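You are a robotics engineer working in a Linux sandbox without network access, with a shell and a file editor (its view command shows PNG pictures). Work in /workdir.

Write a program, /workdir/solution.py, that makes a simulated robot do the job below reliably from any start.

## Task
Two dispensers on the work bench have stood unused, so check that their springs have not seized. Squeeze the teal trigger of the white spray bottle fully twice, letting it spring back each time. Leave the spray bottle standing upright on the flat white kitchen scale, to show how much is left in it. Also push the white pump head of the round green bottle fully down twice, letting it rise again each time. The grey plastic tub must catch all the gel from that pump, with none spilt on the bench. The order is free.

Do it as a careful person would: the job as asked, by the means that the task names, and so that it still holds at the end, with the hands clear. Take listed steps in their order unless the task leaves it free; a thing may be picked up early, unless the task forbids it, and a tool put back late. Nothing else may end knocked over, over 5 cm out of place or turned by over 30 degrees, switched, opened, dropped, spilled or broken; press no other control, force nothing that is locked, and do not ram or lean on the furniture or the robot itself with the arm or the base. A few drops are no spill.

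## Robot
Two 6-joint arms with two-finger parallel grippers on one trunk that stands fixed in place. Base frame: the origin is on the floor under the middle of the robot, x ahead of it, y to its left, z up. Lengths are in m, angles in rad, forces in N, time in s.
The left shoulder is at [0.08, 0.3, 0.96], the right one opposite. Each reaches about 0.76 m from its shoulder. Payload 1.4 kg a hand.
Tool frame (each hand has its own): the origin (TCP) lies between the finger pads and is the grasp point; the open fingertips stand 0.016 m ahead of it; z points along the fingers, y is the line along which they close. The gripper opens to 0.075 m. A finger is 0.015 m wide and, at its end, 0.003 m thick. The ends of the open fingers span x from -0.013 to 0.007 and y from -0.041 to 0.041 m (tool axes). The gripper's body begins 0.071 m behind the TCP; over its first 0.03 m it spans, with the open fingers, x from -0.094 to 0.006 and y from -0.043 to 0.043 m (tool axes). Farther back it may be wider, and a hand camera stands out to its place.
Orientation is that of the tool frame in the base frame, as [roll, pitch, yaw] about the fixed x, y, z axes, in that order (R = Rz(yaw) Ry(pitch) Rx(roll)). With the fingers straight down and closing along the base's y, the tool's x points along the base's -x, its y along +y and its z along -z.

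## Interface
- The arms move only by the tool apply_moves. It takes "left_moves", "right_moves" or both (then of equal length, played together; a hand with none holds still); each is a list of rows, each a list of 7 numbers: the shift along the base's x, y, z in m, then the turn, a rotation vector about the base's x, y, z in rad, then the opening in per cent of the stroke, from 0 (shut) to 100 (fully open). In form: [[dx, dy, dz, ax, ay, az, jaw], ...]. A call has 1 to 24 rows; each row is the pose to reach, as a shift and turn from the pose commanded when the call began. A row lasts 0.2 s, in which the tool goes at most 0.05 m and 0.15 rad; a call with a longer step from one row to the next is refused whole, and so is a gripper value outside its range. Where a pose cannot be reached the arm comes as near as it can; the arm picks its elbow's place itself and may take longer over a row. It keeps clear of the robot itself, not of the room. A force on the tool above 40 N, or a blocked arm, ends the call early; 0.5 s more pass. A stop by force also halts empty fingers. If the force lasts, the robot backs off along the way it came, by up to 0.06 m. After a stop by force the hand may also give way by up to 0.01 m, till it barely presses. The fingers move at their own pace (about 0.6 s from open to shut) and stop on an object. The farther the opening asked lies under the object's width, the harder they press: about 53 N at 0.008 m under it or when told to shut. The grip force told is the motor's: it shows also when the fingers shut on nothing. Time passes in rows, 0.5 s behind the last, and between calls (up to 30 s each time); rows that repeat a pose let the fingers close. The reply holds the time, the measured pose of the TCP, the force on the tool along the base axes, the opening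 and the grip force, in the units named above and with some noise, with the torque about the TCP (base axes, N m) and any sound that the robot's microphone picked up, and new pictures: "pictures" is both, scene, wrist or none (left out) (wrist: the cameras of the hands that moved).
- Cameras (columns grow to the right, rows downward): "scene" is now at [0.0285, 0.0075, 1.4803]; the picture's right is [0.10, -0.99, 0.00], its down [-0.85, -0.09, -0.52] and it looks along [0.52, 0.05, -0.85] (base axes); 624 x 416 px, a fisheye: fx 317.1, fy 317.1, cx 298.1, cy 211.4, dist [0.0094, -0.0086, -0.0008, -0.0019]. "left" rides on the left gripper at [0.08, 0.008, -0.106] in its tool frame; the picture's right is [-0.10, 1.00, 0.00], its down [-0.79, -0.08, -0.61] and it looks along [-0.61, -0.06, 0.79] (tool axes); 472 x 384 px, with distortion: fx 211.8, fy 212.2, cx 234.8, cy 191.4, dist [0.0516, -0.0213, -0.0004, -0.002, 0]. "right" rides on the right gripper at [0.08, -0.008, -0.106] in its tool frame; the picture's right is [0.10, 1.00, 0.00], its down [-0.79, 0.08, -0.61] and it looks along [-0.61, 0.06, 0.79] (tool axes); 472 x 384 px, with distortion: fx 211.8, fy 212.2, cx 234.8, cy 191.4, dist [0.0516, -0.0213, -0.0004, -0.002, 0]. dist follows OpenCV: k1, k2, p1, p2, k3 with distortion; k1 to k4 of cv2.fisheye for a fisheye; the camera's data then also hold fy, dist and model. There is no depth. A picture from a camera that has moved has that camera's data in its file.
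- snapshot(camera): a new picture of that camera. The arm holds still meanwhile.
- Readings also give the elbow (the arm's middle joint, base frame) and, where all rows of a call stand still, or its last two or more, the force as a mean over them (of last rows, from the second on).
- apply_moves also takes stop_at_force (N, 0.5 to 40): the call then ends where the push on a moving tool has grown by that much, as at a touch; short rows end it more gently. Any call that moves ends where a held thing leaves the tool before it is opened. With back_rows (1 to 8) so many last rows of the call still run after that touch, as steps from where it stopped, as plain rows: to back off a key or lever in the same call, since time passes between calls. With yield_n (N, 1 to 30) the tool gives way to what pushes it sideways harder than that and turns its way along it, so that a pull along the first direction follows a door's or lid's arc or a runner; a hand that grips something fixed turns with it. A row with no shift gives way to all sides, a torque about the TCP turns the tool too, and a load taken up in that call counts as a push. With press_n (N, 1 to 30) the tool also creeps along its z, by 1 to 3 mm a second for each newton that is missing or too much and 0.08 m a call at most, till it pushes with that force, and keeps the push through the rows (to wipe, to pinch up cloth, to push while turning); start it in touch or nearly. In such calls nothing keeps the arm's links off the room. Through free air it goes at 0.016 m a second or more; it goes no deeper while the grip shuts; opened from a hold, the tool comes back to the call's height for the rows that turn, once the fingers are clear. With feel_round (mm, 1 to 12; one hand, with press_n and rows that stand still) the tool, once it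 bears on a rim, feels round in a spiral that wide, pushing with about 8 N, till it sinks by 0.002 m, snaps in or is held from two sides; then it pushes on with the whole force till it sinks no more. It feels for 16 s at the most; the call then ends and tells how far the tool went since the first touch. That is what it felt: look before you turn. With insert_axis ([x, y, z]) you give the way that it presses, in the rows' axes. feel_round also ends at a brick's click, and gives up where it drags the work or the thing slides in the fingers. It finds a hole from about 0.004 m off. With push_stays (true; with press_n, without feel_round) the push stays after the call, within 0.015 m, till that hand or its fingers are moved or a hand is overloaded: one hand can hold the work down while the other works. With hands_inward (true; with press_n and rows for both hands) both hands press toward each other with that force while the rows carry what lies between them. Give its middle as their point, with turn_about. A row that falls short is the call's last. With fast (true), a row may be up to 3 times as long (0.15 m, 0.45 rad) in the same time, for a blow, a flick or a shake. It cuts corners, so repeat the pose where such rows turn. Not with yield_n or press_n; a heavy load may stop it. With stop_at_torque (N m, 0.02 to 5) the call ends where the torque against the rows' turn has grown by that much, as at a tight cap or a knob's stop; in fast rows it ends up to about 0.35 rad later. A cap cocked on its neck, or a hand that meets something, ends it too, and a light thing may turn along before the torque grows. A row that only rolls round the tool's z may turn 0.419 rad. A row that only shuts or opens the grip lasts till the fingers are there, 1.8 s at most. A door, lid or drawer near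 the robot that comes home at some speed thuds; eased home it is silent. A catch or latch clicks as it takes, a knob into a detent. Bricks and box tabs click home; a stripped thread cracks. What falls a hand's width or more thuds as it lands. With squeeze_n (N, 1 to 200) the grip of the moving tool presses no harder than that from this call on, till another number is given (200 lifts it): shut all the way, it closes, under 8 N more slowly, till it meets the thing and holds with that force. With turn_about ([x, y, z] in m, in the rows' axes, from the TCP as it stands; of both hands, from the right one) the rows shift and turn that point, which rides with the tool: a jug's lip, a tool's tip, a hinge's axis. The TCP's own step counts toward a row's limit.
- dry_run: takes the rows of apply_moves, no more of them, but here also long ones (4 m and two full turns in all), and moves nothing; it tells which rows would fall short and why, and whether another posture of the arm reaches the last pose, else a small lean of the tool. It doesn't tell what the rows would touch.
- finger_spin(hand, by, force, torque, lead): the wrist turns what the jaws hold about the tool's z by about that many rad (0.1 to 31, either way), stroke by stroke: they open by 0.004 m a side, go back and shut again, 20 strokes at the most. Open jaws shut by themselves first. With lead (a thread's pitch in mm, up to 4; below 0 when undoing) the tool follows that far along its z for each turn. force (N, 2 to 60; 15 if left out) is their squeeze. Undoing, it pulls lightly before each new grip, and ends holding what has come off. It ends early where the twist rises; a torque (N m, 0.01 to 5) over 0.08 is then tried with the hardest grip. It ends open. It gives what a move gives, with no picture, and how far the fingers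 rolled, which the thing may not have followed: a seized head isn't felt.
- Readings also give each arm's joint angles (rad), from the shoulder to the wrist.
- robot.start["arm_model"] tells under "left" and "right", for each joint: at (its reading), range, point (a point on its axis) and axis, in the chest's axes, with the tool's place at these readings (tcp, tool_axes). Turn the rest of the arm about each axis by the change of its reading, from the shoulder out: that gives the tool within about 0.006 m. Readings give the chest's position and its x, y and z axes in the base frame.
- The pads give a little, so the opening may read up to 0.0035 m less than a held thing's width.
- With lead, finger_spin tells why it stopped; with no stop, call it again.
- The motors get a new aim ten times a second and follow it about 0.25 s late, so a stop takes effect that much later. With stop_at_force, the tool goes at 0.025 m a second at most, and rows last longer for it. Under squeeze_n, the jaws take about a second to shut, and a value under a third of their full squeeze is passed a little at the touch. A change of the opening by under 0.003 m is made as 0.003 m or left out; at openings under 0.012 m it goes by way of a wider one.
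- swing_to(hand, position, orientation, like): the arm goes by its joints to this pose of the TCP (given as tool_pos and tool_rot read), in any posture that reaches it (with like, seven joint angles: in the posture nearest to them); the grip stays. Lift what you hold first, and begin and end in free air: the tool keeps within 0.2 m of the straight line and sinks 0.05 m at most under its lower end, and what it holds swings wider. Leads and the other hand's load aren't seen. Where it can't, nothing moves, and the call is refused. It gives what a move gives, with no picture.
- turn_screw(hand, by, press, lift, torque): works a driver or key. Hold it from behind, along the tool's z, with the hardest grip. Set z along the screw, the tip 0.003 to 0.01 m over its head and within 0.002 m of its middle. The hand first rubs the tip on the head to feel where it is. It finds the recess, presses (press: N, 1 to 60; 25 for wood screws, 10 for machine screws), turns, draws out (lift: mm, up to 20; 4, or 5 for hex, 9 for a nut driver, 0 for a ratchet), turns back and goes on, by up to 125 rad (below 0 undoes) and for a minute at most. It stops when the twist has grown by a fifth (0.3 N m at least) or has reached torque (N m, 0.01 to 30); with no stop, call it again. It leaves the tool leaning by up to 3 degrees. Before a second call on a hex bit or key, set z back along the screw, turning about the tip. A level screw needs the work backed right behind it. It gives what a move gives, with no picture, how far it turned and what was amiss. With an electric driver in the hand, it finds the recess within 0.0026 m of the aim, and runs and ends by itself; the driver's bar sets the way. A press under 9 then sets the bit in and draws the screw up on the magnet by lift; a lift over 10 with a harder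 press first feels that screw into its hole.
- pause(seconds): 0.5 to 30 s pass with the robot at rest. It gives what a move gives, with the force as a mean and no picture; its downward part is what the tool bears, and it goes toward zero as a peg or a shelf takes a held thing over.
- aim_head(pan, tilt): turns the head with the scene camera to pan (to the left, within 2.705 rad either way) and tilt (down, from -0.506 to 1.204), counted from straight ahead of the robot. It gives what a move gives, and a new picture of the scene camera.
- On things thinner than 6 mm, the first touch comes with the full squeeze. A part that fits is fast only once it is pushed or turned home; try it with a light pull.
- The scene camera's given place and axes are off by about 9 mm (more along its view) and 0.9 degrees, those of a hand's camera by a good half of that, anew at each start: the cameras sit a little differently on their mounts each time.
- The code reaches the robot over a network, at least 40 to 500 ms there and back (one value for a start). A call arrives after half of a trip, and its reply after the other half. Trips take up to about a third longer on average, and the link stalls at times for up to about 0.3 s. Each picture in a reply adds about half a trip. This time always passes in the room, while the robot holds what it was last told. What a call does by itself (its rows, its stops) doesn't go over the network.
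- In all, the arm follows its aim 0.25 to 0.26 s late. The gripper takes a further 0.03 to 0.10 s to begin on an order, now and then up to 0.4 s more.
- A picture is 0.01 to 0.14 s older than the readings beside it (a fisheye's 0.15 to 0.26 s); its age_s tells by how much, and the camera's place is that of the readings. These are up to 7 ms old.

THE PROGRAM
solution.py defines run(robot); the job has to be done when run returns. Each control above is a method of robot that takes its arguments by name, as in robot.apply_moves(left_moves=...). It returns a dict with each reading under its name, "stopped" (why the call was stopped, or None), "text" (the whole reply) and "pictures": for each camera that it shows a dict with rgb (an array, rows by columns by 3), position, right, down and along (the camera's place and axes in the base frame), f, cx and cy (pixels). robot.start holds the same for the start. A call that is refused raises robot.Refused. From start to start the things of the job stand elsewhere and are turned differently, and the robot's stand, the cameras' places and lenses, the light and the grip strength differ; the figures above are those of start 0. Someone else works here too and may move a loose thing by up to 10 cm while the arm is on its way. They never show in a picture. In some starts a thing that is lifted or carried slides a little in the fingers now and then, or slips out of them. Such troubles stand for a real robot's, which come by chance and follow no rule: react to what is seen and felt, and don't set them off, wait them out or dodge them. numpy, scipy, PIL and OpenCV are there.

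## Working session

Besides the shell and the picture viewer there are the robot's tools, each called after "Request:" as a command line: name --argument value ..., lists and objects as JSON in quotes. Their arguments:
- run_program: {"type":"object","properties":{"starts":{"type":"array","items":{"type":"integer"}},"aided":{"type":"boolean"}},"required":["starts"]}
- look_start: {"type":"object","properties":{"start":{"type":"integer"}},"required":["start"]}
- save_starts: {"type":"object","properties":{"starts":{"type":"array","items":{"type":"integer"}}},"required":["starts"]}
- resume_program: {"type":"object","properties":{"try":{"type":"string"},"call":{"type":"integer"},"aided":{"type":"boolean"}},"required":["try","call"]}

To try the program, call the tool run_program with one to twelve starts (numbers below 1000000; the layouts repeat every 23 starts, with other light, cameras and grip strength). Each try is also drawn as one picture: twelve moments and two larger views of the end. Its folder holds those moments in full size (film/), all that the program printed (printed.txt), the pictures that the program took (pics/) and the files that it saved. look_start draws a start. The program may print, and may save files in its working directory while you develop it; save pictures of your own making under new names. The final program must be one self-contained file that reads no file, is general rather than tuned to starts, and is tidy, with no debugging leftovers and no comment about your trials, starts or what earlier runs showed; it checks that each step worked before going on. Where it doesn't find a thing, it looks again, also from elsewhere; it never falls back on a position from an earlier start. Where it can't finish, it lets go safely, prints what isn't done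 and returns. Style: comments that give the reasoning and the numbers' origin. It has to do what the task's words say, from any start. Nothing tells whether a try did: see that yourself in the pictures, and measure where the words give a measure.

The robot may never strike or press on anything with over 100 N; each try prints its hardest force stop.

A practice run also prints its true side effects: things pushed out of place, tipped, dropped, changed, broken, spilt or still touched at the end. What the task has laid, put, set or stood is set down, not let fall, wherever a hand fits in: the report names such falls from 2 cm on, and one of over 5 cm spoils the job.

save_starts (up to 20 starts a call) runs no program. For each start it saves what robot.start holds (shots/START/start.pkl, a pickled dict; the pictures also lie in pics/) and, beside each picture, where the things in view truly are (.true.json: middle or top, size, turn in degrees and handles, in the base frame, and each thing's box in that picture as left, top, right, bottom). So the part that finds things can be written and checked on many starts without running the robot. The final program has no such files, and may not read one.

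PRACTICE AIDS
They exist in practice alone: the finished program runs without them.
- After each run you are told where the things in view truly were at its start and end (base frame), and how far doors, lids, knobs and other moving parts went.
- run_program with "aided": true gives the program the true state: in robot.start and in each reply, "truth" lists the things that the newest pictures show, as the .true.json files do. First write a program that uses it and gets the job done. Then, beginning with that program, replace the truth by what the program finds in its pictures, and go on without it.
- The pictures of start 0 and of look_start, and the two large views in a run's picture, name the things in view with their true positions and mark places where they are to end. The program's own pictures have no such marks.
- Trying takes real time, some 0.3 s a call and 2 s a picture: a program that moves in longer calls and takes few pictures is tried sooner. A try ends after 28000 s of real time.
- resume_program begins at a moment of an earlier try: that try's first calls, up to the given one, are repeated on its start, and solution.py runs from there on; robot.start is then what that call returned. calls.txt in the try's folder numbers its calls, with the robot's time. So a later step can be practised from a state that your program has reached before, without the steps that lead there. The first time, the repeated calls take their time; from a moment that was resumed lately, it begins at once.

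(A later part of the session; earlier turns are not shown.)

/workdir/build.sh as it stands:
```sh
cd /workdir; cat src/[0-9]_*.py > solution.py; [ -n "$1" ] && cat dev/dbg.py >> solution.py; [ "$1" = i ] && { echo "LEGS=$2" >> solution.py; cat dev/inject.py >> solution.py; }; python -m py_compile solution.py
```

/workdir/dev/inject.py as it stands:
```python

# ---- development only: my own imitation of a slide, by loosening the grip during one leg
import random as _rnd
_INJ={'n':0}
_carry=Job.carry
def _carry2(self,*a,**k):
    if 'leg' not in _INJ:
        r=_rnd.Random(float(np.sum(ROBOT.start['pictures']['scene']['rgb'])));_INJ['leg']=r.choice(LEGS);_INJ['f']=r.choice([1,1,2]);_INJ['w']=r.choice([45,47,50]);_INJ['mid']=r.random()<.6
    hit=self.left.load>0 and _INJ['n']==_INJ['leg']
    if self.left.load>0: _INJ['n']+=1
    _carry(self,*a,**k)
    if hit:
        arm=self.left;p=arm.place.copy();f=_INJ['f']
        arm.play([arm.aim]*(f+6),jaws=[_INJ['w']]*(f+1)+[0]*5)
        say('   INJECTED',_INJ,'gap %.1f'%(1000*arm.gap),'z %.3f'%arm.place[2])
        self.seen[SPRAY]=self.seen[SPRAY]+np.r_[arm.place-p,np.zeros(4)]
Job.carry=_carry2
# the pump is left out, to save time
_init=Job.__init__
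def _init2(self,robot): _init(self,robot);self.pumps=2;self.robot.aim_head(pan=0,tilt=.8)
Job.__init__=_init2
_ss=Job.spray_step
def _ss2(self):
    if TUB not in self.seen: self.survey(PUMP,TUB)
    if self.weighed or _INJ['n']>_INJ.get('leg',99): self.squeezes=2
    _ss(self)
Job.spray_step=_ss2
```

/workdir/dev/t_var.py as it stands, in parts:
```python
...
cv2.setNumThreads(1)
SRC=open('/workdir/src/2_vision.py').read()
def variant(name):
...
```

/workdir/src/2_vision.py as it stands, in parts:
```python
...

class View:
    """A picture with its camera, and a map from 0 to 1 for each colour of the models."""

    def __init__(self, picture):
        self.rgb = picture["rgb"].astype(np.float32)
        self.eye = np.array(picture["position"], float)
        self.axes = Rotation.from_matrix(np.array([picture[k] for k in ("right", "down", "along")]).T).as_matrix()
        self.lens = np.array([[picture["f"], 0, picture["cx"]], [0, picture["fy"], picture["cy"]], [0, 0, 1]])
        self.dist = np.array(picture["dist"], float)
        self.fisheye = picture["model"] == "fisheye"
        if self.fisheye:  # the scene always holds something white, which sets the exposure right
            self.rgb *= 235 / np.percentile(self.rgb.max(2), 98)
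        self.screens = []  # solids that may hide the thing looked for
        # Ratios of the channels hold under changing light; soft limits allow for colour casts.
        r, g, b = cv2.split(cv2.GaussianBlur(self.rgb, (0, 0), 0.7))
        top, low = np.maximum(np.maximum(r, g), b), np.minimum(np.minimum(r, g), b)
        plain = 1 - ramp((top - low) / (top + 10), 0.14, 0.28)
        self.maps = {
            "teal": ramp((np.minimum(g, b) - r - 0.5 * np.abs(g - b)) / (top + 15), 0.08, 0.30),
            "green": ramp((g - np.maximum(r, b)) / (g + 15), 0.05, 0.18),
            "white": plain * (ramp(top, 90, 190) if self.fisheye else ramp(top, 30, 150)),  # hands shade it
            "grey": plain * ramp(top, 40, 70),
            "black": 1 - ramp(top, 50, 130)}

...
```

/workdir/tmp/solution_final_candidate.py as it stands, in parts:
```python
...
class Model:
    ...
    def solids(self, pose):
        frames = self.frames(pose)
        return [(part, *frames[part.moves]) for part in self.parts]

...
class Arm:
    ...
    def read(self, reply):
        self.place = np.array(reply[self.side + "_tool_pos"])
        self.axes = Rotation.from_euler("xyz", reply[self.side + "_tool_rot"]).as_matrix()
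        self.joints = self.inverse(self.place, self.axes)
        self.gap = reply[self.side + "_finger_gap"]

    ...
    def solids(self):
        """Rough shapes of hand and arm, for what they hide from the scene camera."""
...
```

```bash
cd /workdir && cp -r src tmp/src_042 && python - <<'E'
p='src/2_vision.py';s=open(p).read()
s=s.replace('''class View:
    """A picture with''','''def balanced(rgb):
    """A picture without its camera's colour cast, which can turn white to beige.

    What is brightest in blue is white here: walls, ceiling, paper, the bottle. Wood is not.
    """
    pixels = rgb[rgb.max(2) < 250] + 1  # overexposed ones have lost their colour
    white = pixels[pixels[:, 2] >= np.percentile(pixels[:, 2], 90)]
    cast = np.median(white / white.mean(1, keepdims=True), axis=0)
    return np.minimum(rgb / cast, 255 / cast.max())  # overexposed ones stay white


class View:
    """A picture with''')
s=s.replace('self.rgb = picture["rgb"].astype(np.float32)','self.rgb = balanced(picture["rgb"].astype(np.float32))')
s=s.replace("soft limits allow for colour casts.","soft limits allow for tinted shade.")
open(p,'w').write(s)
E
cd dev && cat > t_bal.py <<'E'
import os,sys,pickle,glob
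os.environ['OMP_NUM_THREADS']='1';os.environ['OPENBLAS_NUM_THREADS']='1'
import numpy as np,cv2
from multiprocessing import Pool
cv2.setNumThreads(1)
def load(d):
    g={}
    for f in sorted(glob.glob(d+'/[0-9]_*.py')): exec(open(f).read(),g)
    return g
G={'old':load('/workdir/tmp/src_042'),'new':load('/workdir/src')}
VAR={'none':(1,1,1),'warm':(1.2,1,.8),'cold':(.8,1,1.2),'dark':(.6,.6,.6),'bright':(1.45,1.45,1.45)}
def one(d):
    L=pickle.load(open(d+'/log.pkl','rb'));out=[]
    S=[e for e in L if e['kind']=='pic' and e.get('pose') is not None]
    for e in S[int(d[-1])%5::5]:
        f=e['fits'][0];P=e['pose'];prior=f[5];first=np.linalg.norm((prior-P)[:3])>.012
        moving=f[0]=='pump bottle' or P[6]!=0
        for gn,g in G.items():
            M=g['SPRAY'] if f[0]=='spray bottle' else g['PUMP']
            for vn,k in VAR.items():
                v=g['View'](dict(e['pic'],rgb=np.clip(e['pic']['rgb']*np.array(k),0,255).astype(np.uint8)));v.eye,v.axes=f[3],f[4]
                v.screens=[(p,e['R'],e['p']) for p in g['fingers'](e['gap']).parts+[g['PALM']]]
                wide=[.02,.02,.02,.1,.06,.06,moving];narrow=[.005,.005,.005,.06,.015,.015,moving]
                p,m=g['track'](v,M,prior,wide if first else narrow,56 if first else 24)
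                out.append((f[0],gn,vn,m,np.linalg.norm((p-P)[:3]),abs(p[6]-P[6]),d[-11:],e['n']))
    return out
if __name__=='__main__':
    ds=[os.path.dirname(p) for a in sys.argv[1:] for p in sorted(glob.glob(f'/workdir/runs/{a}*/log.pkl'))]
    with Pool(2) as p: R=sum(p.map(one,ds,1),[])
    pickle.dump(R,open('../tmp/bal.pkl','wb'));np.set_printoptions(suppress=True,precision=2,linewidth=200)
    for n in('spray bottle','pump bottle'):
        for vn in VAR:
            for gn in G:
                A=np.array([r[3:6] for r in R if r[:3]==(n,gn,vn)])
                print('%-12s %-6s %s n=%d'%(n,vn,gn,len(A)),'match 0/5/50',np.percentile(A[:,0],[0,5,50]),'shift mm 50/95/100',1000*np.percentile(A[:,1],[50,95,100]),'travel 95/100',np.percentile(A[:,2],[95,100]))
E
time python t_bal.py 036 038 040 041
```

```text
spray bottle none   old n=58 match 0/5/50 [0.57 0.59 0.79] shift mm 50/95/100 [0.   0.   3.78] travel 95/100 [0. 0.]
spray bottle none   new n=58 match 0/5/50 [0.57 0.65 0.8 ] shift mm 50/95/100 [0.09 0.88 3.81] travel 95/100 [0.   0.01]
spray bottle warm   old n=58 match 0/5/50 [0.03 0.06 0.21] shift mm 50/95/100 [ 1.2  15.69 20.6 ] travel 95/100 [0.04 0.41]
spray bottle warm   new n=58 match 0/5/50 [0.56 0.58 0.78] shift mm 50/95/100 [0.13 1.08 5.22] travel 95/100 [0.   0.01]
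spray bottle cold   old n=58 match 0/5/50 [0.13 0.24 0.39] shift mm 50/95/100 [ 0.95  4.62 18.19] travel 95/100 [0.   0.61]
spray bottle cold   new n=58 match 0/5/50 [0.57 0.6  0.79] shift mm 50/95/100 [0.13 0.99 5.82] travel 95/100 [0.   0.01]
spray bottle dark   old n=58 match 0/5/50 [0.42 0.51 0.74] shift mm 50/95/100 [0.1  0.46 3.56] travel 95/100 [0.   0.34]
spray bottle dark   new n=58 match 0/5/50 [0.41 0.52 0.75] shift mm 50/95/100 [0.11 0.82 3.53] travel 95/100 [0.   0.01]
spray bottle bright old n=58 match 0/5/50 [0.35 0.5  0.72] shift mm 50/95/100 [0.38 1.61 4.67] travel 95/100 [0.01 0.1 ]
spray bottle bright new n=58 match 0/5/50 [0.31 0.48 0.7 ] shift mm 50/95/100 [0.47 1.56 7.  ] travel 95/100 [0.01 0.03]
pump bottle  none   old n=70 match 0/5/50 [0.46 0.78 0.87] shift mm 50/95/100 [0.   1.19 5.32] travel 95/100 [0.04 0.12]
pump bottle  none   new n=70 match 0/5/50 [0.46 0.78 0.88] shift mm 50/95/100 [0.02 1.21 5.44] travel 95/100 [0.04 0.13]
pump bottle  warm   old n=70 match 0/5/50 [0.06 0.08 0.24] shift mm 50/95/100 [ 5.2   8.65 11.5 ] travel 95/100 [1.28 1.69]
pump bottle  warm   new n=70 match 0/5/50 [0.36 0.71 0.85] shift mm 50/95/100 [0.11 1.34 5.36] travel 95/100 [0.05 0.1 ]
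pump bottle  cold   old n=70 match 0/5/50 [0.34 0.44 0.53] shift mm 50/95/100 [0.34 3.28 6.96] travel 95/100 [0.87 1.12]
pump bottle  cold   new n=70 match 0/5/50 [0.34 0.74 0.87] shift mm 50/95/100 [0.08 1.35 5.73] travel 95/100 [0.05 0.14]
pump bottle  dark   old n=70 match 0/5/50 [0.43 0.76 0.85] shift mm 50/95/100 [0.03 1.2  5.24] travel 95/100 [0.04 0.12]
pump bottle  dark   new n=70 match 0/5/50 [0.44 0.75 0.85] shift mm 50/95/100 [0.04 1.19 5.3 ] travel 95/100 [0.04 0.13]
pump bottle  bright old n=70 match 0/5/50 [0.2  0.45 0.7 ] shift mm 50/95/100 [ 0.53  3.68 29.56] travel 95/100 [0.13 0.48]
pump bottle  bright new n=70 match 0/5/50 [0.23 0.47 0.67] shift mm 50/95/100 [0.71 3.78 7.16] travel 95/100 [0.12 0.53]
real	2m53.177s
user	5m19.590s
sys	0m1.136s
```

```bash
cd /workdir/dev && cat > t_bal2.py <<'E'
from t_bal import *
def arms(g,res):
    out=[]
    for s,o in(('left',1),('right',-1)):
        a=g['Arm'].__new__(g['Arm']);a.side=s;a.outward=o;a.shoulder=np.array([.06,.3*o,.96]);a.read(res);out+=a.solids()
    return out
CASES=[('old','none'),('new','none'),('new','warm'),('new','cold')]
def one(d):
    L=pickle.load(open(d+'/log.pkl','rb'));res=None;done=set();row=[]
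    for e in L:
        if e['kind']=='move': res=e['res'];continue
        if e['cam']!='scene': continue
        names={f[0] for f in e['fits']}
        for ms in(('PUMP','TUB'),('SPRAY','SCALE')):
            if G['new'][ms[0]].name in names and ms not in done:
                done.add(ms);out=[]
                for gn,vn in CASES:
                    g=G[gn];v=g['View'](dict(e['pic'],rgb=np.clip(e['pic']['rgb']*np.array(VAR[vn]),0,255).astype(np.uint8)));v.screens=arms(g,res)
                    for k in ms:
                        m=g[k];p,mt=g['search'](v,m,*g['WANTED'][m][:3],lambda p:k!='SCALE' or g['right_way_round'](v,p,None) is not None)
                        if p is None: out.append('none ');continue
                        v.screens+=m.solids(p)
                        ref=max((f for f in e['fits'] if f[0]==m.name),key=lambda f:f[2])[1]
                        out.append('%.2f%s'%(mt,'!' if np.linalg.norm(p[:2]-ref[:2])>.03 or k in('PUMP','SPRAY') and abs(g['wrap'](p[3]-ref[3]))>.3 else ' '))
                    out.append('|')
                row.append(' '.join(out))
    return d[-11:]+' '+'    '.join(row)
if __name__=='__main__':
    print(CASES,'pump tub | ... spray scale')
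    for r in Pool(2).imap(one,[os.path.dirname(p) for a in sys.argv[1:] for p in sorted(glob.glob(f'/workdir/runs/{a}*/log.pkl'))]): print(r,flush=True)
E
time timeout 570 python t_bal2.py 035 036 040 041
```

```text
[('old', 'none'), ('new', 'none'), ('new', 'warm'), ('new', 'cold')] pump tub | ... spray scale
035_start63 0.84  0.89  | 0.84  0.89  | 0.76  0.83  | 0.77  0.84  |    0.91  1.00  | 0.91  1.00  | 0.92  1.00  | 0.92  1.00  |
035_start78 0.75  0.67  | 0.78  0.69  | 0.77  0.67  | 0.78  0.69  |    0.79  1.00  | 0.94  1.00  | 0.95  0.99  | 0.94  1.00  |
035_start79 0.89  0.74  | 0.90  0.74  | 0.87  0.68  | 0.89  0.70  |    0.95  1.00  | 0.95  1.00  | 0.94  1.00  | 0.95  1.00  |
035_start80 0.79  0.87  | 0.79  0.87  | 0.78  0.87  | 0.79  0.86  |    0.95  0.98  | 0.95  0.98  | 0.91  0.98  | 0.94  0.98  |
035_start81 0.90  0.87  | 0.90  0.88  | 0.85  0.88  | 0.87  0.87  |    0.94  1.00  | 0.94  1.00  | 0.93  1.00  | 0.93  1.00  |
035_start84 0.80  0.86  | 0.78  0.84  | 0.71  0.80  | 0.75  0.83  |    0.93  1.00  | 0.94  1.00  | 0.90  0.97  | 0.93  1.00  |
035_start92 0.83  0.86  | 0.83  0.86  | 0.77  0.85  | 0.82  0.86  |    0.98  0.99  | 0.98  0.99  | 0.96  1.00  | 0.98  1.00  |
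035_start93 0.94  0.85  | 0.92  0.85  | 0.92  0.85  | 0.92  0.85  |    0.87  1.00  | 0.87  1.00  | 0.87  1.00  | 0.87  1.00  |
035_start94 0.85  0.87  | 0.85  0.87  | 0.84  0.86  | 0.84  0.86  |    0.91  0.98  | 0.92  0.98  | 0.92  0.98  | 0.91  0.98  |
035_start95 0.87  0.84  | 0.87  0.83  | 0.78  0.85  | 0.78  0.84  |    0.90  1.00  | 0.90  1.00  | 0.83  1.00  | 0.83  1.00  |
36_start100 0.88  0.87  | 0.88  0.87  | 0.82  0.85  | 0.83  0.86  |    0.96  1.00  | 0.96  1.00  | 0.94  1.00  | 0.94  1.00  |
36_start101 0.86  0.78  | 0.86  0.76  | 0.86  0.76  | 0.86  0.76  |    0.90  1.00  | 0.90  1.00  | 0.90  1.00  | 0.90  1.00  |
36_start102 0.86  0.75  | 0.86  0.75  | 0.82  0.76  | 0.86  0.76  |    0.89  1.00  | 0.89  1.00  | 0.89  1.00  | 0.89  1.00  |
36_start103 0.89  0.84  | 0.89  0.84  | 0.86  0.78  | 0.85  0.84  |    0.97  1.00  | 0.96  1.00  | 0.91  1.00  | 0.91  1.00  |
036_start96 0.87  0.73! | 0.87  0.72! | 0.83  0.74! | 0.82  0.74! |    0.96  1.00  | 0.96  1.00  | 0.96  1.00  | 0.96  1.00  |
036_start97 0.84  0.78  | 0.84  0.76  | 0.77  0.84  | 0.85  0.84  |    0.97  1.00  | 0.97  1.00  | 0.95  0.99  | 0.98  1.00  |
036_start98 0.86  0.86  | 0.85  0.86  | 0.83  0.86  | 0.86  0.86  |    0.95  1.00  | 0.95  1.00  | 0.94  1.00  | 0.95  1.00  |
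036_start99 0.89  0.85  | 0.87  0.85  | 0.76  0.86  | 0.76  0.86  |    0.87  1.00  | 0.87  1.00  | 0.90  1.00  | 0.89  1.00  |
/040_start1 0.84  0.85  | 0.84  0.86  | 0.80  0.85  | 0.83  0.84  |
040_start19 0.83  0.52  | 0.90  0.87  | 0.88  0.88  | 0.90  0.87  |
040_start22 0.89  0.72  | 0.91  0.70  | 0.89  0.75  | 0.87  0.73  |
040_start57 0.81  0.88  | 0.79  0.87  | 0.71  0.85  | 0.81  0.76  |
040_start85 0.91  0.85  | 0.91  0.85  | 0.83  0.83  | 0.84  0.86  |
040_start96 0.83  0.69  | 0.83  0.71  | 0.84  0.70  | 0.84  0.71  |
41_start104 0.91  0.89  | 0.86  0.87  | 0.83  0.86  | 0.84  0.87  |    0.89  1.00  | 0.89  1.00  | 0.92  1.00  | 0.91  1.00  |
41_start105 0.85  0.90  | 0.85  0.90  | 0.82  0.89  | 0.85  0.88  |    0.96  1.00  | 0.96  1.00  | 0.97  1.00  | 0.97  1.00  |
41_start106 0.90  0.90  | 0.87  0.89  | 0.83  0.86  | 0.84  0.87  |    0.95  1.00  | 0.96  1.00  | 0.89  1.00  | 0.94  1.00  |
041_start41 0.83  0.77  | 0.81  0.76  | 0.80  0.83  | 0.81  0.85  |    0.84  1.00  | 0.85  1.00  | 0.84  1.00  | 0.85  1.00  |
041_start42 0.78  0.82  | 0.78  0.82  | 0.68  0.82  | 0.75  0.81  |    0.96  1.00  | 0.96  1.00  | 0.93  1.00  | 0.96  1.00  |
041_start43 0.84  0.85  | 0.86  0.86  | 0.80  0.86  | 0.86  0.85  |    0.97  1.00  | 0.99  1.00  | 0.98  1.00  | 0.99  1.00  |
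041_start44 0.82  0.88  | 0.82  0.88  | 0.80  0.87  | 0.77  0.87  |    0.80  1.00  | 0.82  1.00  | 0.79  1.00  | 0.79  1.00  |
041_start45 0.84  0.75  | 0.86  0.75  | 0.79  0.68  | 0.85  0.73  |    0.89  1.00  | 0.91  1.00  | 0.91  1.00  | 0.92  1.00  |
real	7m5.870s
user	13m46.132s
sys	0m8.750s
```

```bash
cd /workdir && sh build.sh d && diff <(cat src/[0-9]_*.py) tmp/solution_final_candidate.py
```

```text
171,181d170
< def balanced(rgb):
<     """A picture without its camera's colour cast, which can turn white to beige.
< 
<     What is brightest in blue is white here: walls, ceiling, paper, the bottle. Wood is not.
<     """
<     pixels = rgb[rgb.max(2) < 250] + 1  # overexposed ones have lost their colour
<     white = pixels[pixels[:, 2] >= np.percentile(pixels[:, 2], 90)]
<     cast = np.median(white / white.mean(1, keepdims=True), axis=0)
<     return np.minimum(rgb / cast, 255 / cast.max())  # overexposed ones stay white
< 
< 
186c175
<         self.rgb = balanced(picture["rgb"].astype(np.float32))
---
>         self.rgb = picture["rgb"].astype(np.float32)
195c184
<         # Ratios of the channels hold under changing light; soft limits allow for tinted shade.
---
>         # Ratios of the channels hold under changing light; soft limits allow for colour casts.
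```

Request:
run_program --starts '[250,19,308,315,37,73,300]'

```text
start 250: the program ran to its end; ended at 153 s after 115 calls; force stops 0; side effects: none; picture: runs/045_start250/film.png
truly, at the start (base frame, m): spray bottle trigger middle [0.476, 0.036, 1.085], turned to -0.0 degrees (shut 0.0, open 20.0); spray bottle middle [0.469, 0.072, 0.995], turned 102.0 degrees; kitchen scale pan top [0.548, 0.26, 0.878], turned -90.0 degrees; stain gel pump middle [0.592, -0.15, 1.038], slid to -0.0 (shut 0.0, open 0.013); kitchen scale middle [0.53, 0.26, 0.869], turned -90.0 degrees; drip tub middle [0.57, -0.2, 0.91], turned 90.0 degrees; sponge middle [0.7, 0.32, 0.876]; stain gel pump bottle middle [0.57, -0.15, 0.934], turned 90.0 degrees; enamel bowl middle [0.82, 0.23, 0.888], turned 90.0 degrees; docket pad middle [0.72, -0.42, 0.864], turned -90.0 degrees; dosing cup middle [0.82, 0.4, 0.898], turned -90.0 degrees; soap end middle [0.76, 0.06, 0.863], turned 110.0 degrees
truly, at the end (base frame, m): spray bottle trigger middle [0.566, 0.225, 1.103], turned to -0.0 degrees (shut 0.0, open 20.0); spray bottle middle [0.55, 0.258, 1.013], turned 117.0 degrees; kitchen scale pan top [0.548, 0.26, 0.878], turned -90.0 degrees; stain gel pump middle [0.592, -0.15, 1.038], slid to -0.0 (shut 0.0, open 0.013); kitchen scale middle [0.53, 0.26, 0.869], turned -90.0 degrees; stain gel pump bottle middle [0.57, -0.15, 0.934], turned 90.0 degrees; drip tub middle [0.57, -0.2, 0.91], turned 90.0 degrees; sponge middle [0.7, 0.32, 0.876]
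truly, parts that move: spray bottle trigger turns from 0 (shut) to 20 (open) degrees: -0 at the start, -0 to 20 on the way, -0 at the end; stain gel pump slides from 0 (shut) to 13 (open) mm: -0 at the start, -0 to 13 on the way, -0 at the end; kitchen scale tare button slides from 0 (shut) to 2 (open) mm: -0 at the start, -0 to -0 on the way, -0 at the end; bobble remover switch turns from 0 (shut) to 50 (open) degrees: -0 at the start, -0 to -0 on the way, -0 at the end
done

start 19: the program ran to its end; ended at 181 s after 129 calls; force stops 0; side effects: none; picture: runs/045_start19/film.png
truly, at the start (base frame, m): spray bottle trigger middle [0.635, 0.103, 1.085], turned to -0.0 degrees (shut 0.0, open 20.0); spray bottle middle [0.612, 0.131, 0.995], turned 129.0 degrees; stain gel pump middle [0.592, -0.1, 1.038], slid to -0.0 (shut 0.0, open 0.013); kitchen scale tare button middle [0.444, 0.255, 0.879], slid to -0.0 (shut 0.0, open 0.002); kitchen scale middle [0.53, 0.31, 0.869], turned -90.0 degrees; drip tub middle [0.57, -0.15, 0.91], turned 90.0 degrees; sponge middle [0.7, 0.37, 0.876]; stain gel pump bottle middle [0.57, -0.1, 0.934], turned 90.0 degrees; docket pad middle [0.72, -0.37, 0.864], turned -90.0 degrees; enamel bowl middle [0.82, 0.28, 0.888], turned 90.0 degrees; dosing cup middle [0.82, 0.45, 0.898], turned -90.0 degrees
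truly, at the end (base frame, m): spray bottle trigger middle [0.564, 0.28, 1.103], turned to -0.0 degrees (shut 0.0, open 20.0); spray bottle middle [0.542, 0.309, 1.013], turned 128.0 degrees; kitchen scale pan top [0.548, 0.31, 0.878], turned -90.0 degrees; stain gel pump middle [0.592, -0.1, 1.038], slid to -0.0 (shut 0.0, open 0.013); kitchen scale middle [0.53, 0.31, 0.869], turned -90.0 degrees; drip tub middle [0.57, -0.15, 0.91], turned 90.0 degrees; stain gel pump bottle middle [0.57, -0.1, 0.934], turned 90.0 degrees; sponge middle [0.7, 0.37, 0.876]
truly, parts that move: spray bottle trigger turns from 0 (shut) to 20 (open) degrees: -0 at the start, -0 to 20 on the way, -0 at the end; stain gel pump slides from 0 (shut) to 13 (open) mm: -0 at the start, -0 to 13 on the way, -0 at the end; kitchen scale tare button slides from 0 (shut) to 2 (open) mm: -0 at the start, -0 to -0 on the way, -0 at the end; bobble remover switch turns from 0 (shut) to 50 (open) degrees: -0 at the start, -0 to -0 on the way, -0 at the end
done

start 308: the program ran to its end; ended at 189 s after 126 calls; force stops 0; side effects: none; picture: runs/045_start308/film.png
truly, at the start (base frame, m): spray bottle trigger middle [0.649, 0.017, 1.085], turned to -0.0 degrees (shut 0.0, open 20.0); spray bottle middle [0.622, 0.042, 0.995], turned 137.0 degrees; kitchen scale pan top [0.598, 0.21, 0.878], turned -90.0 degrees; stain gel pump middle [0.642, -0.2, 1.038], slid to -0.0 (shut 0.0, open 0.013); kitchen scale middle [0.58, 0.21, 0.869], turned -90.0 degrees; drip tub middle [0.62, -0.25, 0.91], turned 90.0 degrees; stain gel pump bottle middle [0.62, -0.2, 0.934], turned 90.0 degrees; sponge middle [0.75, 0.27, 0.876]; face cloth middle [0.58, 0.629,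 0.863], its own corners [[0.671, 0.522, 0.863], [0.688, 0.718, 0.863], [0.492, 0.733, 0.863], [0.472, 0.54, 0.864]], 100% lying open
truly, at the end (base frame, m): spray bottle trigger middle [0.604, 0.176, 1.103], turned to -0.0 degrees (shut 0.0, open 20.0); spray bottle middle [0.591, 0.21, 1.013], turned 110.0 degrees; stain gel pump middle [0.642, -0.2, 1.038], slid to -0.0 (shut 0.0, open 0.013); stain gel pump bottle middle [0.62, -0.2, 0.934], turned 90.0 degrees; drip tub middle [0.62, -0.25, 0.91], turned 90.0 degrees; kitchen scale middle [0.58, 0.21, 0.869], turned -90.0 degrees
truly, parts that move: spray bottle trigger turns from 0 (shut) to 20 (open) degrees: -0 at the start, -0 to 20 on the way, -0 at the end; stain gel pump slides from 0 (shut) to 13 (open) mm: -0 at the start, -0 to 13 on the way, -0 at the end; kitchen scale tare button slides from 0 (shut) to 2 (open) mm: -0 at the start, -0 to -0 on the way, -0 at the end; bobble remover switch turns from 0 (shut) to 50 (open) degrees: -0 at the start, -0 to -0 on the way, -0 at the end
done

start 315: the program ran to its end; ended at 162 s after 111 calls; force stops 0; side effects: none; picture: runs/045_start315/film.png
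truly, at the start (base frame, m): spray bottle trigger middle [0.518, 0.175, 1.085], turned to -0.0 degrees (shut 0.0, open 20.0); spray bottle middle [0.534, 0.142, 0.995], turned -64.0 degrees; kitchen scale pan top [0.498, 0.31, 0.878], turned -90.0 degrees; stain gel pump middle [0.542, -0.1, 1.038], slid to -0.0 (shut 0.0, open 0.013); kitchen scale tare button middle [0.394, 0.255, 0.879], slid to -0.0 (shut 0.0, open 0.002); drip tub middle [0.52, -0.15, 0.91], turned 90.0 degrees; kitchen scale middle [0.48, 0.31, 0.869], turned -90.0 degrees; stain gel pump bottle middle [0.52, -0.1, 0.934], turned 90.0 degrees; sponge middle [0.65, 0.37, 0.876]; knitted wool mat middle [0.828, -0.178, 0.863], its own corners [[0.919, -0.275, 0.863], [0.911, -0.078, 0.863], [0.742, -0.083, 0.863], [0.75, -0.28, 0.863]], 100% lying open; bobble remover middle [0.79, -0.02, 0.914], turned -90.0 degrees; soap end middle [0.71, 0.11, 0.863], turned 110.0 degrees
truly, at the end (base frame, m): spray bottle trigger middle [0.454, 0.34, 1.103], turned to -0.0 degrees (shut 0.0, open 20.0); spray bottle middle [0.483, 0.317, 1.013], turned -38.0 degrees; kitchen scale pan top [0.498, 0.31, 0.878], turned -90.0 degrees; stain gel pump middle [0.542, -0.1, 1.038], slid to -0.0 (shut 0.0, open 0.013); kitchen scale middle [0.48, 0.31, 0.869], turned -90.0 degrees; drip tub middle [0.52, -0.15, 0.91], turned 90.0 degrees; stain gel pump bottle middle [0.52, -0.1, 0.934], turned 90.0 degrees; sponge middle [0.65, 0.37, 0.876]; docket pad middle [0.67, -0.37, 0.864], turned -90.0 degrees; rubber stamp middle [0.67, -0.51, 0.899], turned -90.0 degrees; soap end middle [0.68, 0.18, 0.867], turned 60.0 degrees
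truly, parts that move: spray bottle trigger turns from 0 (shut) to 20 (open) degrees: -0 at the start, -0 to 20 on the way, -0 at the end; stain gel pump slides from 0 (shut) to 13 (open) mm: -0 at the start, -0 to 13 on the way, -0 at the end; kitchen scale tare button slides from 0 (shut) to 2 (open) mm: -0 at the start, -0 to -0 on the way, -0 at the end; bobble remover switch turns from 0 (shut) to 50 (open) degrees: -0 at the start, -0 to -0 on the way, -0 at the end
done

start 37: the program ran to its end; ended at 154 s after 122 calls; force stops 0; side effects: none; picture: runs/045_start37/film.png
truly, at the start (base frame, m): spray bottle trigger middle [0.505, 0.064, 1.085], turned to -0.0 degrees (shut 0.0, open 20.0); spray bottle middle [0.498, 0.1, 0.995], turned 101.0 degrees; kitchen scale pan top [0.498, 0.26, 0.878], turned -90.0 degrees; stain gel pump middle [0.542, -0.15, 1.038], slid to -0.0 (shut 0.0, open 0.013); kitchen scale tare button middle [0.394, 0.205, 0.879], slid to -0.0 (shut 0.0, open 0.002); drip tub middle [0.52, -0.2, 0.91], turned 90.0 degrees; kitchen scale middle [0.48, 0.26, 0.869], turned -90.0 degrees; stain gel pump bottle middle [0.52, -0.15, 0.934], turned 90.0 degrees; sponge middle [0.65, 0.32, 0.876]; rubber stamp middle [0.67, -0.56, 0.899], turned -90.0 degrees; face cloth middle [0.48, 0.679, 0.863], its own corners [[0.571, 0.572, 0.863], [0.588, 0.768, 0.863], [0.392, 0.783, 0.863], [0.372, 0.59, 0.864]], 100% lying open; button blank middle [0.795, -0.436, 0.868], turned 90.0 degrees; button blank middle [0.79, -0.47, 0.868], turned 90.0 degrees; knitted wool mat middle [0.828, -0.228, 0.863], its own corners [[0.919, -0.325, 0.863], [0.911, -0.128, 0.863], [0.742, -0.133, 0.863], [0.75, -0.33, 0.863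]], 100% lying open; button blank dish middle [0.81, -0.44, 0.867], turned -90.0 degrees
truly, at the end (base frame, m): spray bottle trigger middle [0.512, 0.227, 1.103], turned to -0.0 degrees (shut 0.0, open 20.0); spray bottle middle [0.497, 0.26, 1.013], turned 114.0 degrees; kitchen scale pan top [0.498, 0.26, 0.878], turned -90.0 degrees; stain gel pump middle [0.542, -0.15, 1.038], slid to -0.0 (shut 0.0, open 0.013); kitchen scale middle [0.48, 0.26, 0.869], turned -90.0 degrees; stain gel pump bottle middle [0.52, -0.15, 0.934], turned 90.0 degrees; drip tub middle [0.52, -0.2, 0.91], turned 90.0 degrees; sponge middle [0.65, 0.32, 0.876]; docket pad middle [0.67, -0.42, 0.864], turned -90.0 degrees
truly, parts that move: spray bottle trigger turns from 0 (shut) to 20 (open) degrees: -0 at the start, -0 to 20 on the way, -0 at the end; stain gel pump slides from 0 (shut) to 13 (open) mm: -0 at the start, -0 to 13 on the way, -0 at the end; kitchen scale tare button slides from 0 (shut) to 2 (open) mm: -0 at the start, -0 to -0 on the way, -0 at the end; bobble remover switch turns from 0 (shut) to 50 (open) degrees: -0 at the start, -0 to -0 on the way, -0 at the end
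done

start 73: the program ran to its end; ended at 157 s after 135 calls; force stops 0; side effects: none; picture: runs/045_start73/film.png
truly, at the start (base frame, m): spray bottle trigger middle [0.552, 0.019, 1.085], turned to -0.0 degrees (shut 0.0, open 20.0); spray bottle middle [0.532, 0.05, 0.995], turned 123.0 degrees; kitchen scale pan top [0.598, 0.21, 0.878], turned -90.0 degrees; stain gel pump middle [0.642, -0.2, 1.038], slid to -0.0 (shut 0.0, open 0.013); kitchen scale middle [0.58, 0.21, 0.869], turned -90.0 degrees; drip tub middle [0.62, -0.25, 0.91], turned 90.0 degrees; stain gel pump bottle middle [0.62, -0.2, 0.934], turned 90.0 degrees; sponge middle [0.75, 0.27, 0.876]; face cloth middle [0.58, 0.629, 0.863], its own corners [[0.671, 0.522, 0.863], [0.688, 0.718, 0.863], [0.492, 0.733, 0.863], [0.472, 0.54, 0.864]], 100% lying open; soap end middle [0.78, 0.08, 0.867], turned 60.0 degrees
truly, at the end (base frame, m): spray bottle trigger middle [0.612, 0.178, 1.103], turned to -0.0 degrees (shut 0.0, open 20.0); spray bottle middle [0.597, 0.211, 1.013], turned 114.0 degrees; kitchen scale pan top [0.598, 0.21, 0.878], turned -90.0 degrees; stain gel pump middle [0.642, -0.2, 1.038], slid to -0.0 (shut 0.0, open 0.013); kitchen scale middle [0.58, 0.21, 0.869], turned -90.0 degrees; stain gel pump bottle middle [0.62, -0.2, 0.934], turned 90.0 degrees; drip tub middle [0.62, -0.25, 0.91], turned 90.0 degrees
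truly, parts that move: spray bottle trigger turns from 0 (shut) to 20 (open) degrees: -0 at the start, -0 to 20 on the way, -0 at the end; stain gel pump slides from 0 (shut) to 13 (open) mm: -0 at the start, -0 to 13 on the way, -0 at the end; kitchen scale tare button slides from 0 (shut) to 2 (open) mm: -0 at the start, -0 to -0 on the way, -0 at the end; bobble remover switch turns from 0 (shut) to 50 (open) degrees: -0 at the start, -0 to -0 on the way, -0 at the end
done

start 300: the program ran to its end; ended at 218 s after 157 calls; force stops 0; side effects: none; picture: runs/045_start300/film.png
truly, at the start (base frame, m): spray bottle middle [0.511, 0.033, 0.995], turned 171.0 degrees; kitchen scale pan top [0.598, 0.26, 0.878], turned -90.0 degrees; stain gel pump middle [0.642, -0.15, 1.038], slid to -0.0 (shut 0.0, open 0.013); kitchen scale middle [0.58, 0.26, 0.869], turned -90.0 degrees; drip tub middle [0.62, -0.2, 0.91], turned 90.0 degrees; stain gel pump bottle middle [0.62, -0.15, 0.934], turned 90.0 degrees; sponge middle [0.75, 0.32, 0.876]; soap end middle [0.78, 0.13, 0.867], turned 60.0 degrees; face cloth middle [0.58, 0.679, 0.863], its own corners [[0.671, 0.572, 0.863], [0.688, 0.768, 0.863], [0.492, 0.783, 0.863], [0.472, 0.59, 0.864]], 100% lying open
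truly, at the end (base frame, m): spray bottle trigger middle [0.611, 0.229, 1.103], turned to -0.0 degrees (shut 0.0, open 20.0); spray bottle middle [0.601, 0.265, 1.013], turned 106.0 degrees; kitchen scale pan top [0.598, 0.26, 0.878], turned -90.0 degrees; stain gel pump middle [0.641, -0.15, 1.038], slid to -0.0 (shut 0.0, open 0.013); kitchen scale middle [0.58, 0.26, 0.869], turned -90.0 degrees; drip tub middle [0.62, -0.2, 0.91], turned 90.0 degrees; stain gel pump bottle middle [0.62, -0.15, 0.934], turned 90.0 degrees
truly, parts that move: stain gel pump slides from 0 (shut) to 13 (open) mm: -0 at the start, -0 to 13 on the way, -0 at the end; spray bottle trigger turns from 0 (shut) to 20 (open) degrees: -0 at the start, -0 to 20 on the way, -0 at the end; bobble remover switch turns from 0 (shut) to 50 (open) degrees: -0 at the start, -0 to -0 on the way, -0 at the end
setback: the spray bottle slides in the fingers
done
```

```bash
cd /workdir && python sum.py 045; sh build.sh && cp solution.py tmp/solution_final2.py && grep -nE "open\(|pickle|truth|LOG|inject" solution.py; wc -l solution.py
```

```text
045_start19 calls 129 low {'pump': 0.77, 'spray': 0.69} | done
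  pump 0.81/@112 0.90/@126 0.97/@129 0.95/@133 | 0.81/@112 0.90/@128 0.96/@130 0.97/@132 |
   [ 37 -183 0 ] in(0,-51) gap30.9 L9.1 s3.3 L9.0 s-0.0 L9.3 s-0.8 L9.1 s-1.1 L9.2 s-0.3 DOWN[ 5 3 15 ] T0.0 [-2 1 -0 ] in(90,42) gap51.9 click gap52.1 click [-5 3 -0 ]
045_start250 calls 115 low {'pump': 0.85, 'spray': 0.69} | done
  pump 0.97/@112 0.95/@127 | 0.97/@111 0.95/@128 |
   [ -98 -190 0 ] in(4,-74) gap30.4 L8.6 s2.9 L8.8 s-0.9 L7.4 s-3.2 L7.5 s-0.7 L7.4 s0.3 DOWN[ 6 -0 17 ] T0.0 [7 0 0 ] in(90,30) gap52.6 click gap52.4 click [4 2 0 ]
045_start300 calls 157 low {'pump': 0.75, 'spray': 0.59} | done
  pump 0.98/@106 0.98/@124 | 0.98/@105 0.98/@124 |
   [-113 -230 0 ] in(0,-9) gap31.4 L1.0 s71.9 DOWN[ -81 -222 -22 ] 
   !! 72 108.1 SETBACK in weigh the spray bottle slides in the fingers [0.97 1. ]
 gap75.0 down69 [-105 -224 0 ] in(4,-79) gap30.2 L8.7 s4.3 L8.7 s-1.4 L8.9 s-1.4 L7.9 s-1.7 L7.9 s-1.4 L7.7 s-0.4 DOWN[ 7 1 18 ] T0.0 [6 1 0 ] in(90,30) gap52.2 click gap52.4 click [5 9 0 ]
045_start308 calls 126 low {'pump': 0.88, 'spray': 0.71} | done
  pump 0.94/@111 | 0.97/@109 0.97/@128 |
   [ -5 -167 0 ] in(0,-44) gap31.4 L9.0 s3.1 L8.8 s-1.3 L8.6 s0.3 L8.5 s-1.3 L8.5 s-0.1 DOWN[ 6 4 16 ] T0.0 [-5 1 0 ] in(90,26) gap52.4 click gap52.6 click [-4 5 0 ]
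045_start315 calls 111 low {'pump': 0.83, 'spray': 0.7} | done
  pump 0.99/@104 0.99/@105 | 0.97/@101 0.97/@101 |
   [ 16 -176 -0 ] in(180,-63) gap31.0 L8.8 s2.7 L8.9 s0.2 L8.7 s0.5 L8.5 s-1.4 L8.7 s-0.9 DOWN[ 5 3 14 ] T0.0 [1 2 0 ] in(-90,41) gap49.1 click gap49.3 click [-12 6 0 ]
045_start37 calls 122 low {'pump': 0.84, 'spray': 0.64} | done
  pump 0.94/@109 0.95/@114 | 0.97/@108 0.97/@109 |
   [ -20 -162 0 ] in(4,-73) gap30.0 L9.0 s6.4 L8.2 s-2.7 L8.4 s1.8 L8.6 s-0.7 L8.5 s0.6 DOWN[ 7 2 17 ] T0.0 [4 2 0 ] in(90,33) gap52.4 click gap52.4 click [3 7 0 ]
045_start73 calls 135 low {'pump': 0.86, 'spray': 0.64} | done
  pump 0.83/@114 0.94/@129 | 0.82/@113 | 0.95/@133 |
   [ -91 -160 0 ] in(0,-56) gap30.1 L8.3 s4.1 L8.3 s0.2 L7.5 s-2.2 L7.5 s0.1 L7.4 s-0.4 DOWN[ 5 5 17 ] T0.0 [1 4 0 ] in(90,30) gap52.4 click gap52.1 click [0 5 0 ]
1057 solution.py
```

```bash
cd /workdir && for s in 308 73; do grep -E "sight pump|SETBACK|forget|over tub" runs/045_start$s/trace.txt | cut -c1-210; echo; done
```

```text
  0   0.0   forget left
  0   0.0   forget right
 14  27.9   sight pump  [0.92 0.93] pose [ 0.609 -0.21   1.005  0.034 -0.014 -0.022  0.   ] tcp [  1.4 -44.9 257.8] gap 0.0  lag 0.003
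 17  31.4   sight pump  [0.91 0.9 ] pose [ 0.61  -0.21   1.006  0.027 -0.009 -0.023  0.   ] tcp [ -5.   -4.3 212.7] gap 0.0  lag 0.004
 20  34.5   sight pump  [0.91 0.91] pose [ 0.61  -0.21   1.005  0.019 -0.009 -0.025 -0.002] tcp [ -4.5  -4.  216.7] gap 0.0  lag 0.006
 21  34.5    over tub 0.033
 23  38.2   sight pump  [0.93 0.93] pose [ 0.609 -0.21   1.001  0.013 -0.007 -0.024  0.51 ] tcp [ -3.2  -3.7 184. ] gap 0.0  lag 0.064
 25  40.8   sight pump  [0.9  0.96] pose [ 0.609 -0.211  0.997  0.017 -0.005 -0.018  0.943] tcp [ -2.6  -3.5 178.2] gap 0.0  lag 0.111
 27  43.3   sight pump  [0.9  0.93] pose [ 0.608 -0.211  0.993  0.017 -0.002 -0.014  0.98 ] tcp [ -2.1  -3.1 177.7] gap 0.0  lag 0.128
 31  48.8   sight pump  [0.89 0.89] pose [ 0.61  -0.21   1.007  0.018 -0.01  -0.025 -0.005] tcp [ -4.4  -4.3 212.1] gap 0.0  lag 0.011
 34  51.7   sight pump  [0.88 0.88] pose [ 0.61  -0.21   1.007  0.02  -0.009 -0.026 -0.008] tcp [ -3.9  -4.2 213. ] gap 0.0  lag 0.011
 35  51.7    over tub 0.032
 37  55.4   sight pump  [0.95 0.95] pose [ 0.609 -0.211  1.002  0.014 -0.008 -0.024  0.419] tcp [ -3.7  -3.8 185.1] gap 0.0  lag 0.055
 39  58.4   sight pump  [0.88 0.88] pose [ 0.608 -0.211  0.997  0.018 -0.005 -0.018  0.974] tcp [ -3.1  -3.5 177.7] gap 0.0  lag 0.109
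 41  60.9   sight pump  [0.87 0.92] pose [ 0.608 -0.211  0.993  0.021 -0.002 -0.015  0.973] tcp [ -2.5  -3.2 177.6] gap 0.0  lag 0.128
 45  66.9   sight pump  [0.91 0.9 ] pose [ 0.61  -0.21   1.006  0.018 -0.008 -0.027  0.006] tcp [ -4.5  -3.9 216.7] gap 0.0  lag 0.003

  0   0.0   forget left
  0   0.0   forget right
 13  22.2   sight pump  [0.93 0.93] pose [ 0.625 -0.199  1.001 -0.028  0.012  0.066  0.   ] tcp [-28.7 -34.1 258.5] gap 0.0  lag 0.006
 16  24.5   sight pump  [0.95 0.95] pose [ 0.626 -0.199  1.002 -0.031  0.007  0.064  0.003] tcp [ -4.7  -3.8 213.3] gap 0.0  lag 0.005
 17  24.5    over tub 0.032
 19  27.2   sight pump  [0.94 0.93] pose [ 0.628 -0.199  0.999 -0.033  0.008  0.065  0.499] tcp [ -2.7  -3.9 183.8] gap 0.0  lag 0.069
 21  29.3   sight pump  [0.89 0.93] pose [ 0.628 -0.199  0.997 -0.033  0.012  0.068  0.835] tcp [ -2.1  -3.7 179.2] gap 0.0  lag 0.114
 23  31.0   sight pump  [0.85 0.9 ] pose [ 0.627 -0.199  0.995 -0.036  0.016  0.072  0.941] tcp [ -1.7  -3.3 177.7] gap 0.0  lag 0.129
 25  33.1   sight pump  [0.83 0.9 ] pose [ 0.627 -0.199  0.995 -0.034  0.016  0.073  0.96 ] tcp [ -2.   -3.2 182.4] gap 7.7  lag 0.133
 29  38.0   sight pump  [0.91 0.92] pose [ 0.626 -0.199  1.004 -0.033  0.005  0.063 -0.   ] tcp [ -3.5  -4.2 211.8] gap 0.0  lag 0.009
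 32  40.1   sight pump  [0.92 0.93] pose [ 0.626 -0.198  1.003 -0.029  0.003  0.064  0.004] tcp [ -3.5  -4.5 215. ] gap 0.0  lag 0.008
 33  40.1    over tub 0.031
 35  43.0   sight pump  [0.93 0.94] pose [ 0.628 -0.199  1.    -0.03   0.007  0.064  0.411] tcp [ -4.2  -3.9 184.9] gap 0.0  lag 0.062
 37  45.1   sight pump  [0.91 0.92] pose [ 0.628 -0.198  0.997 -0.032  0.012  0.069  0.821] tcp [ -3.7  -3.5 179.3] gap 0.0  lag 0.113
 39  46.9   sight pump  [0.9  0.91] pose [ 0.627 -0.199  0.995 -0.034  0.015  0.074  0.95 ] tcp [ -3.3  -3.3 177.5] gap 0.0  lag 0.129
 41  48.5   sight pump  [0.85 0.86] pose [ 0.627 -0.199  0.994 -0.033  0.016  0.073  0.957] tcp [ -3.4  -3.1 182.2] gap 7.7  lag 0.133
 44  52.9   sight pump  [0.94 0.94] pose [ 0.626 -0.198  1.003 -0.029  0.004  0.066  0.005] tcp [ -4.8  -4.4 215.2] gap 0.0  lag 0.007
```

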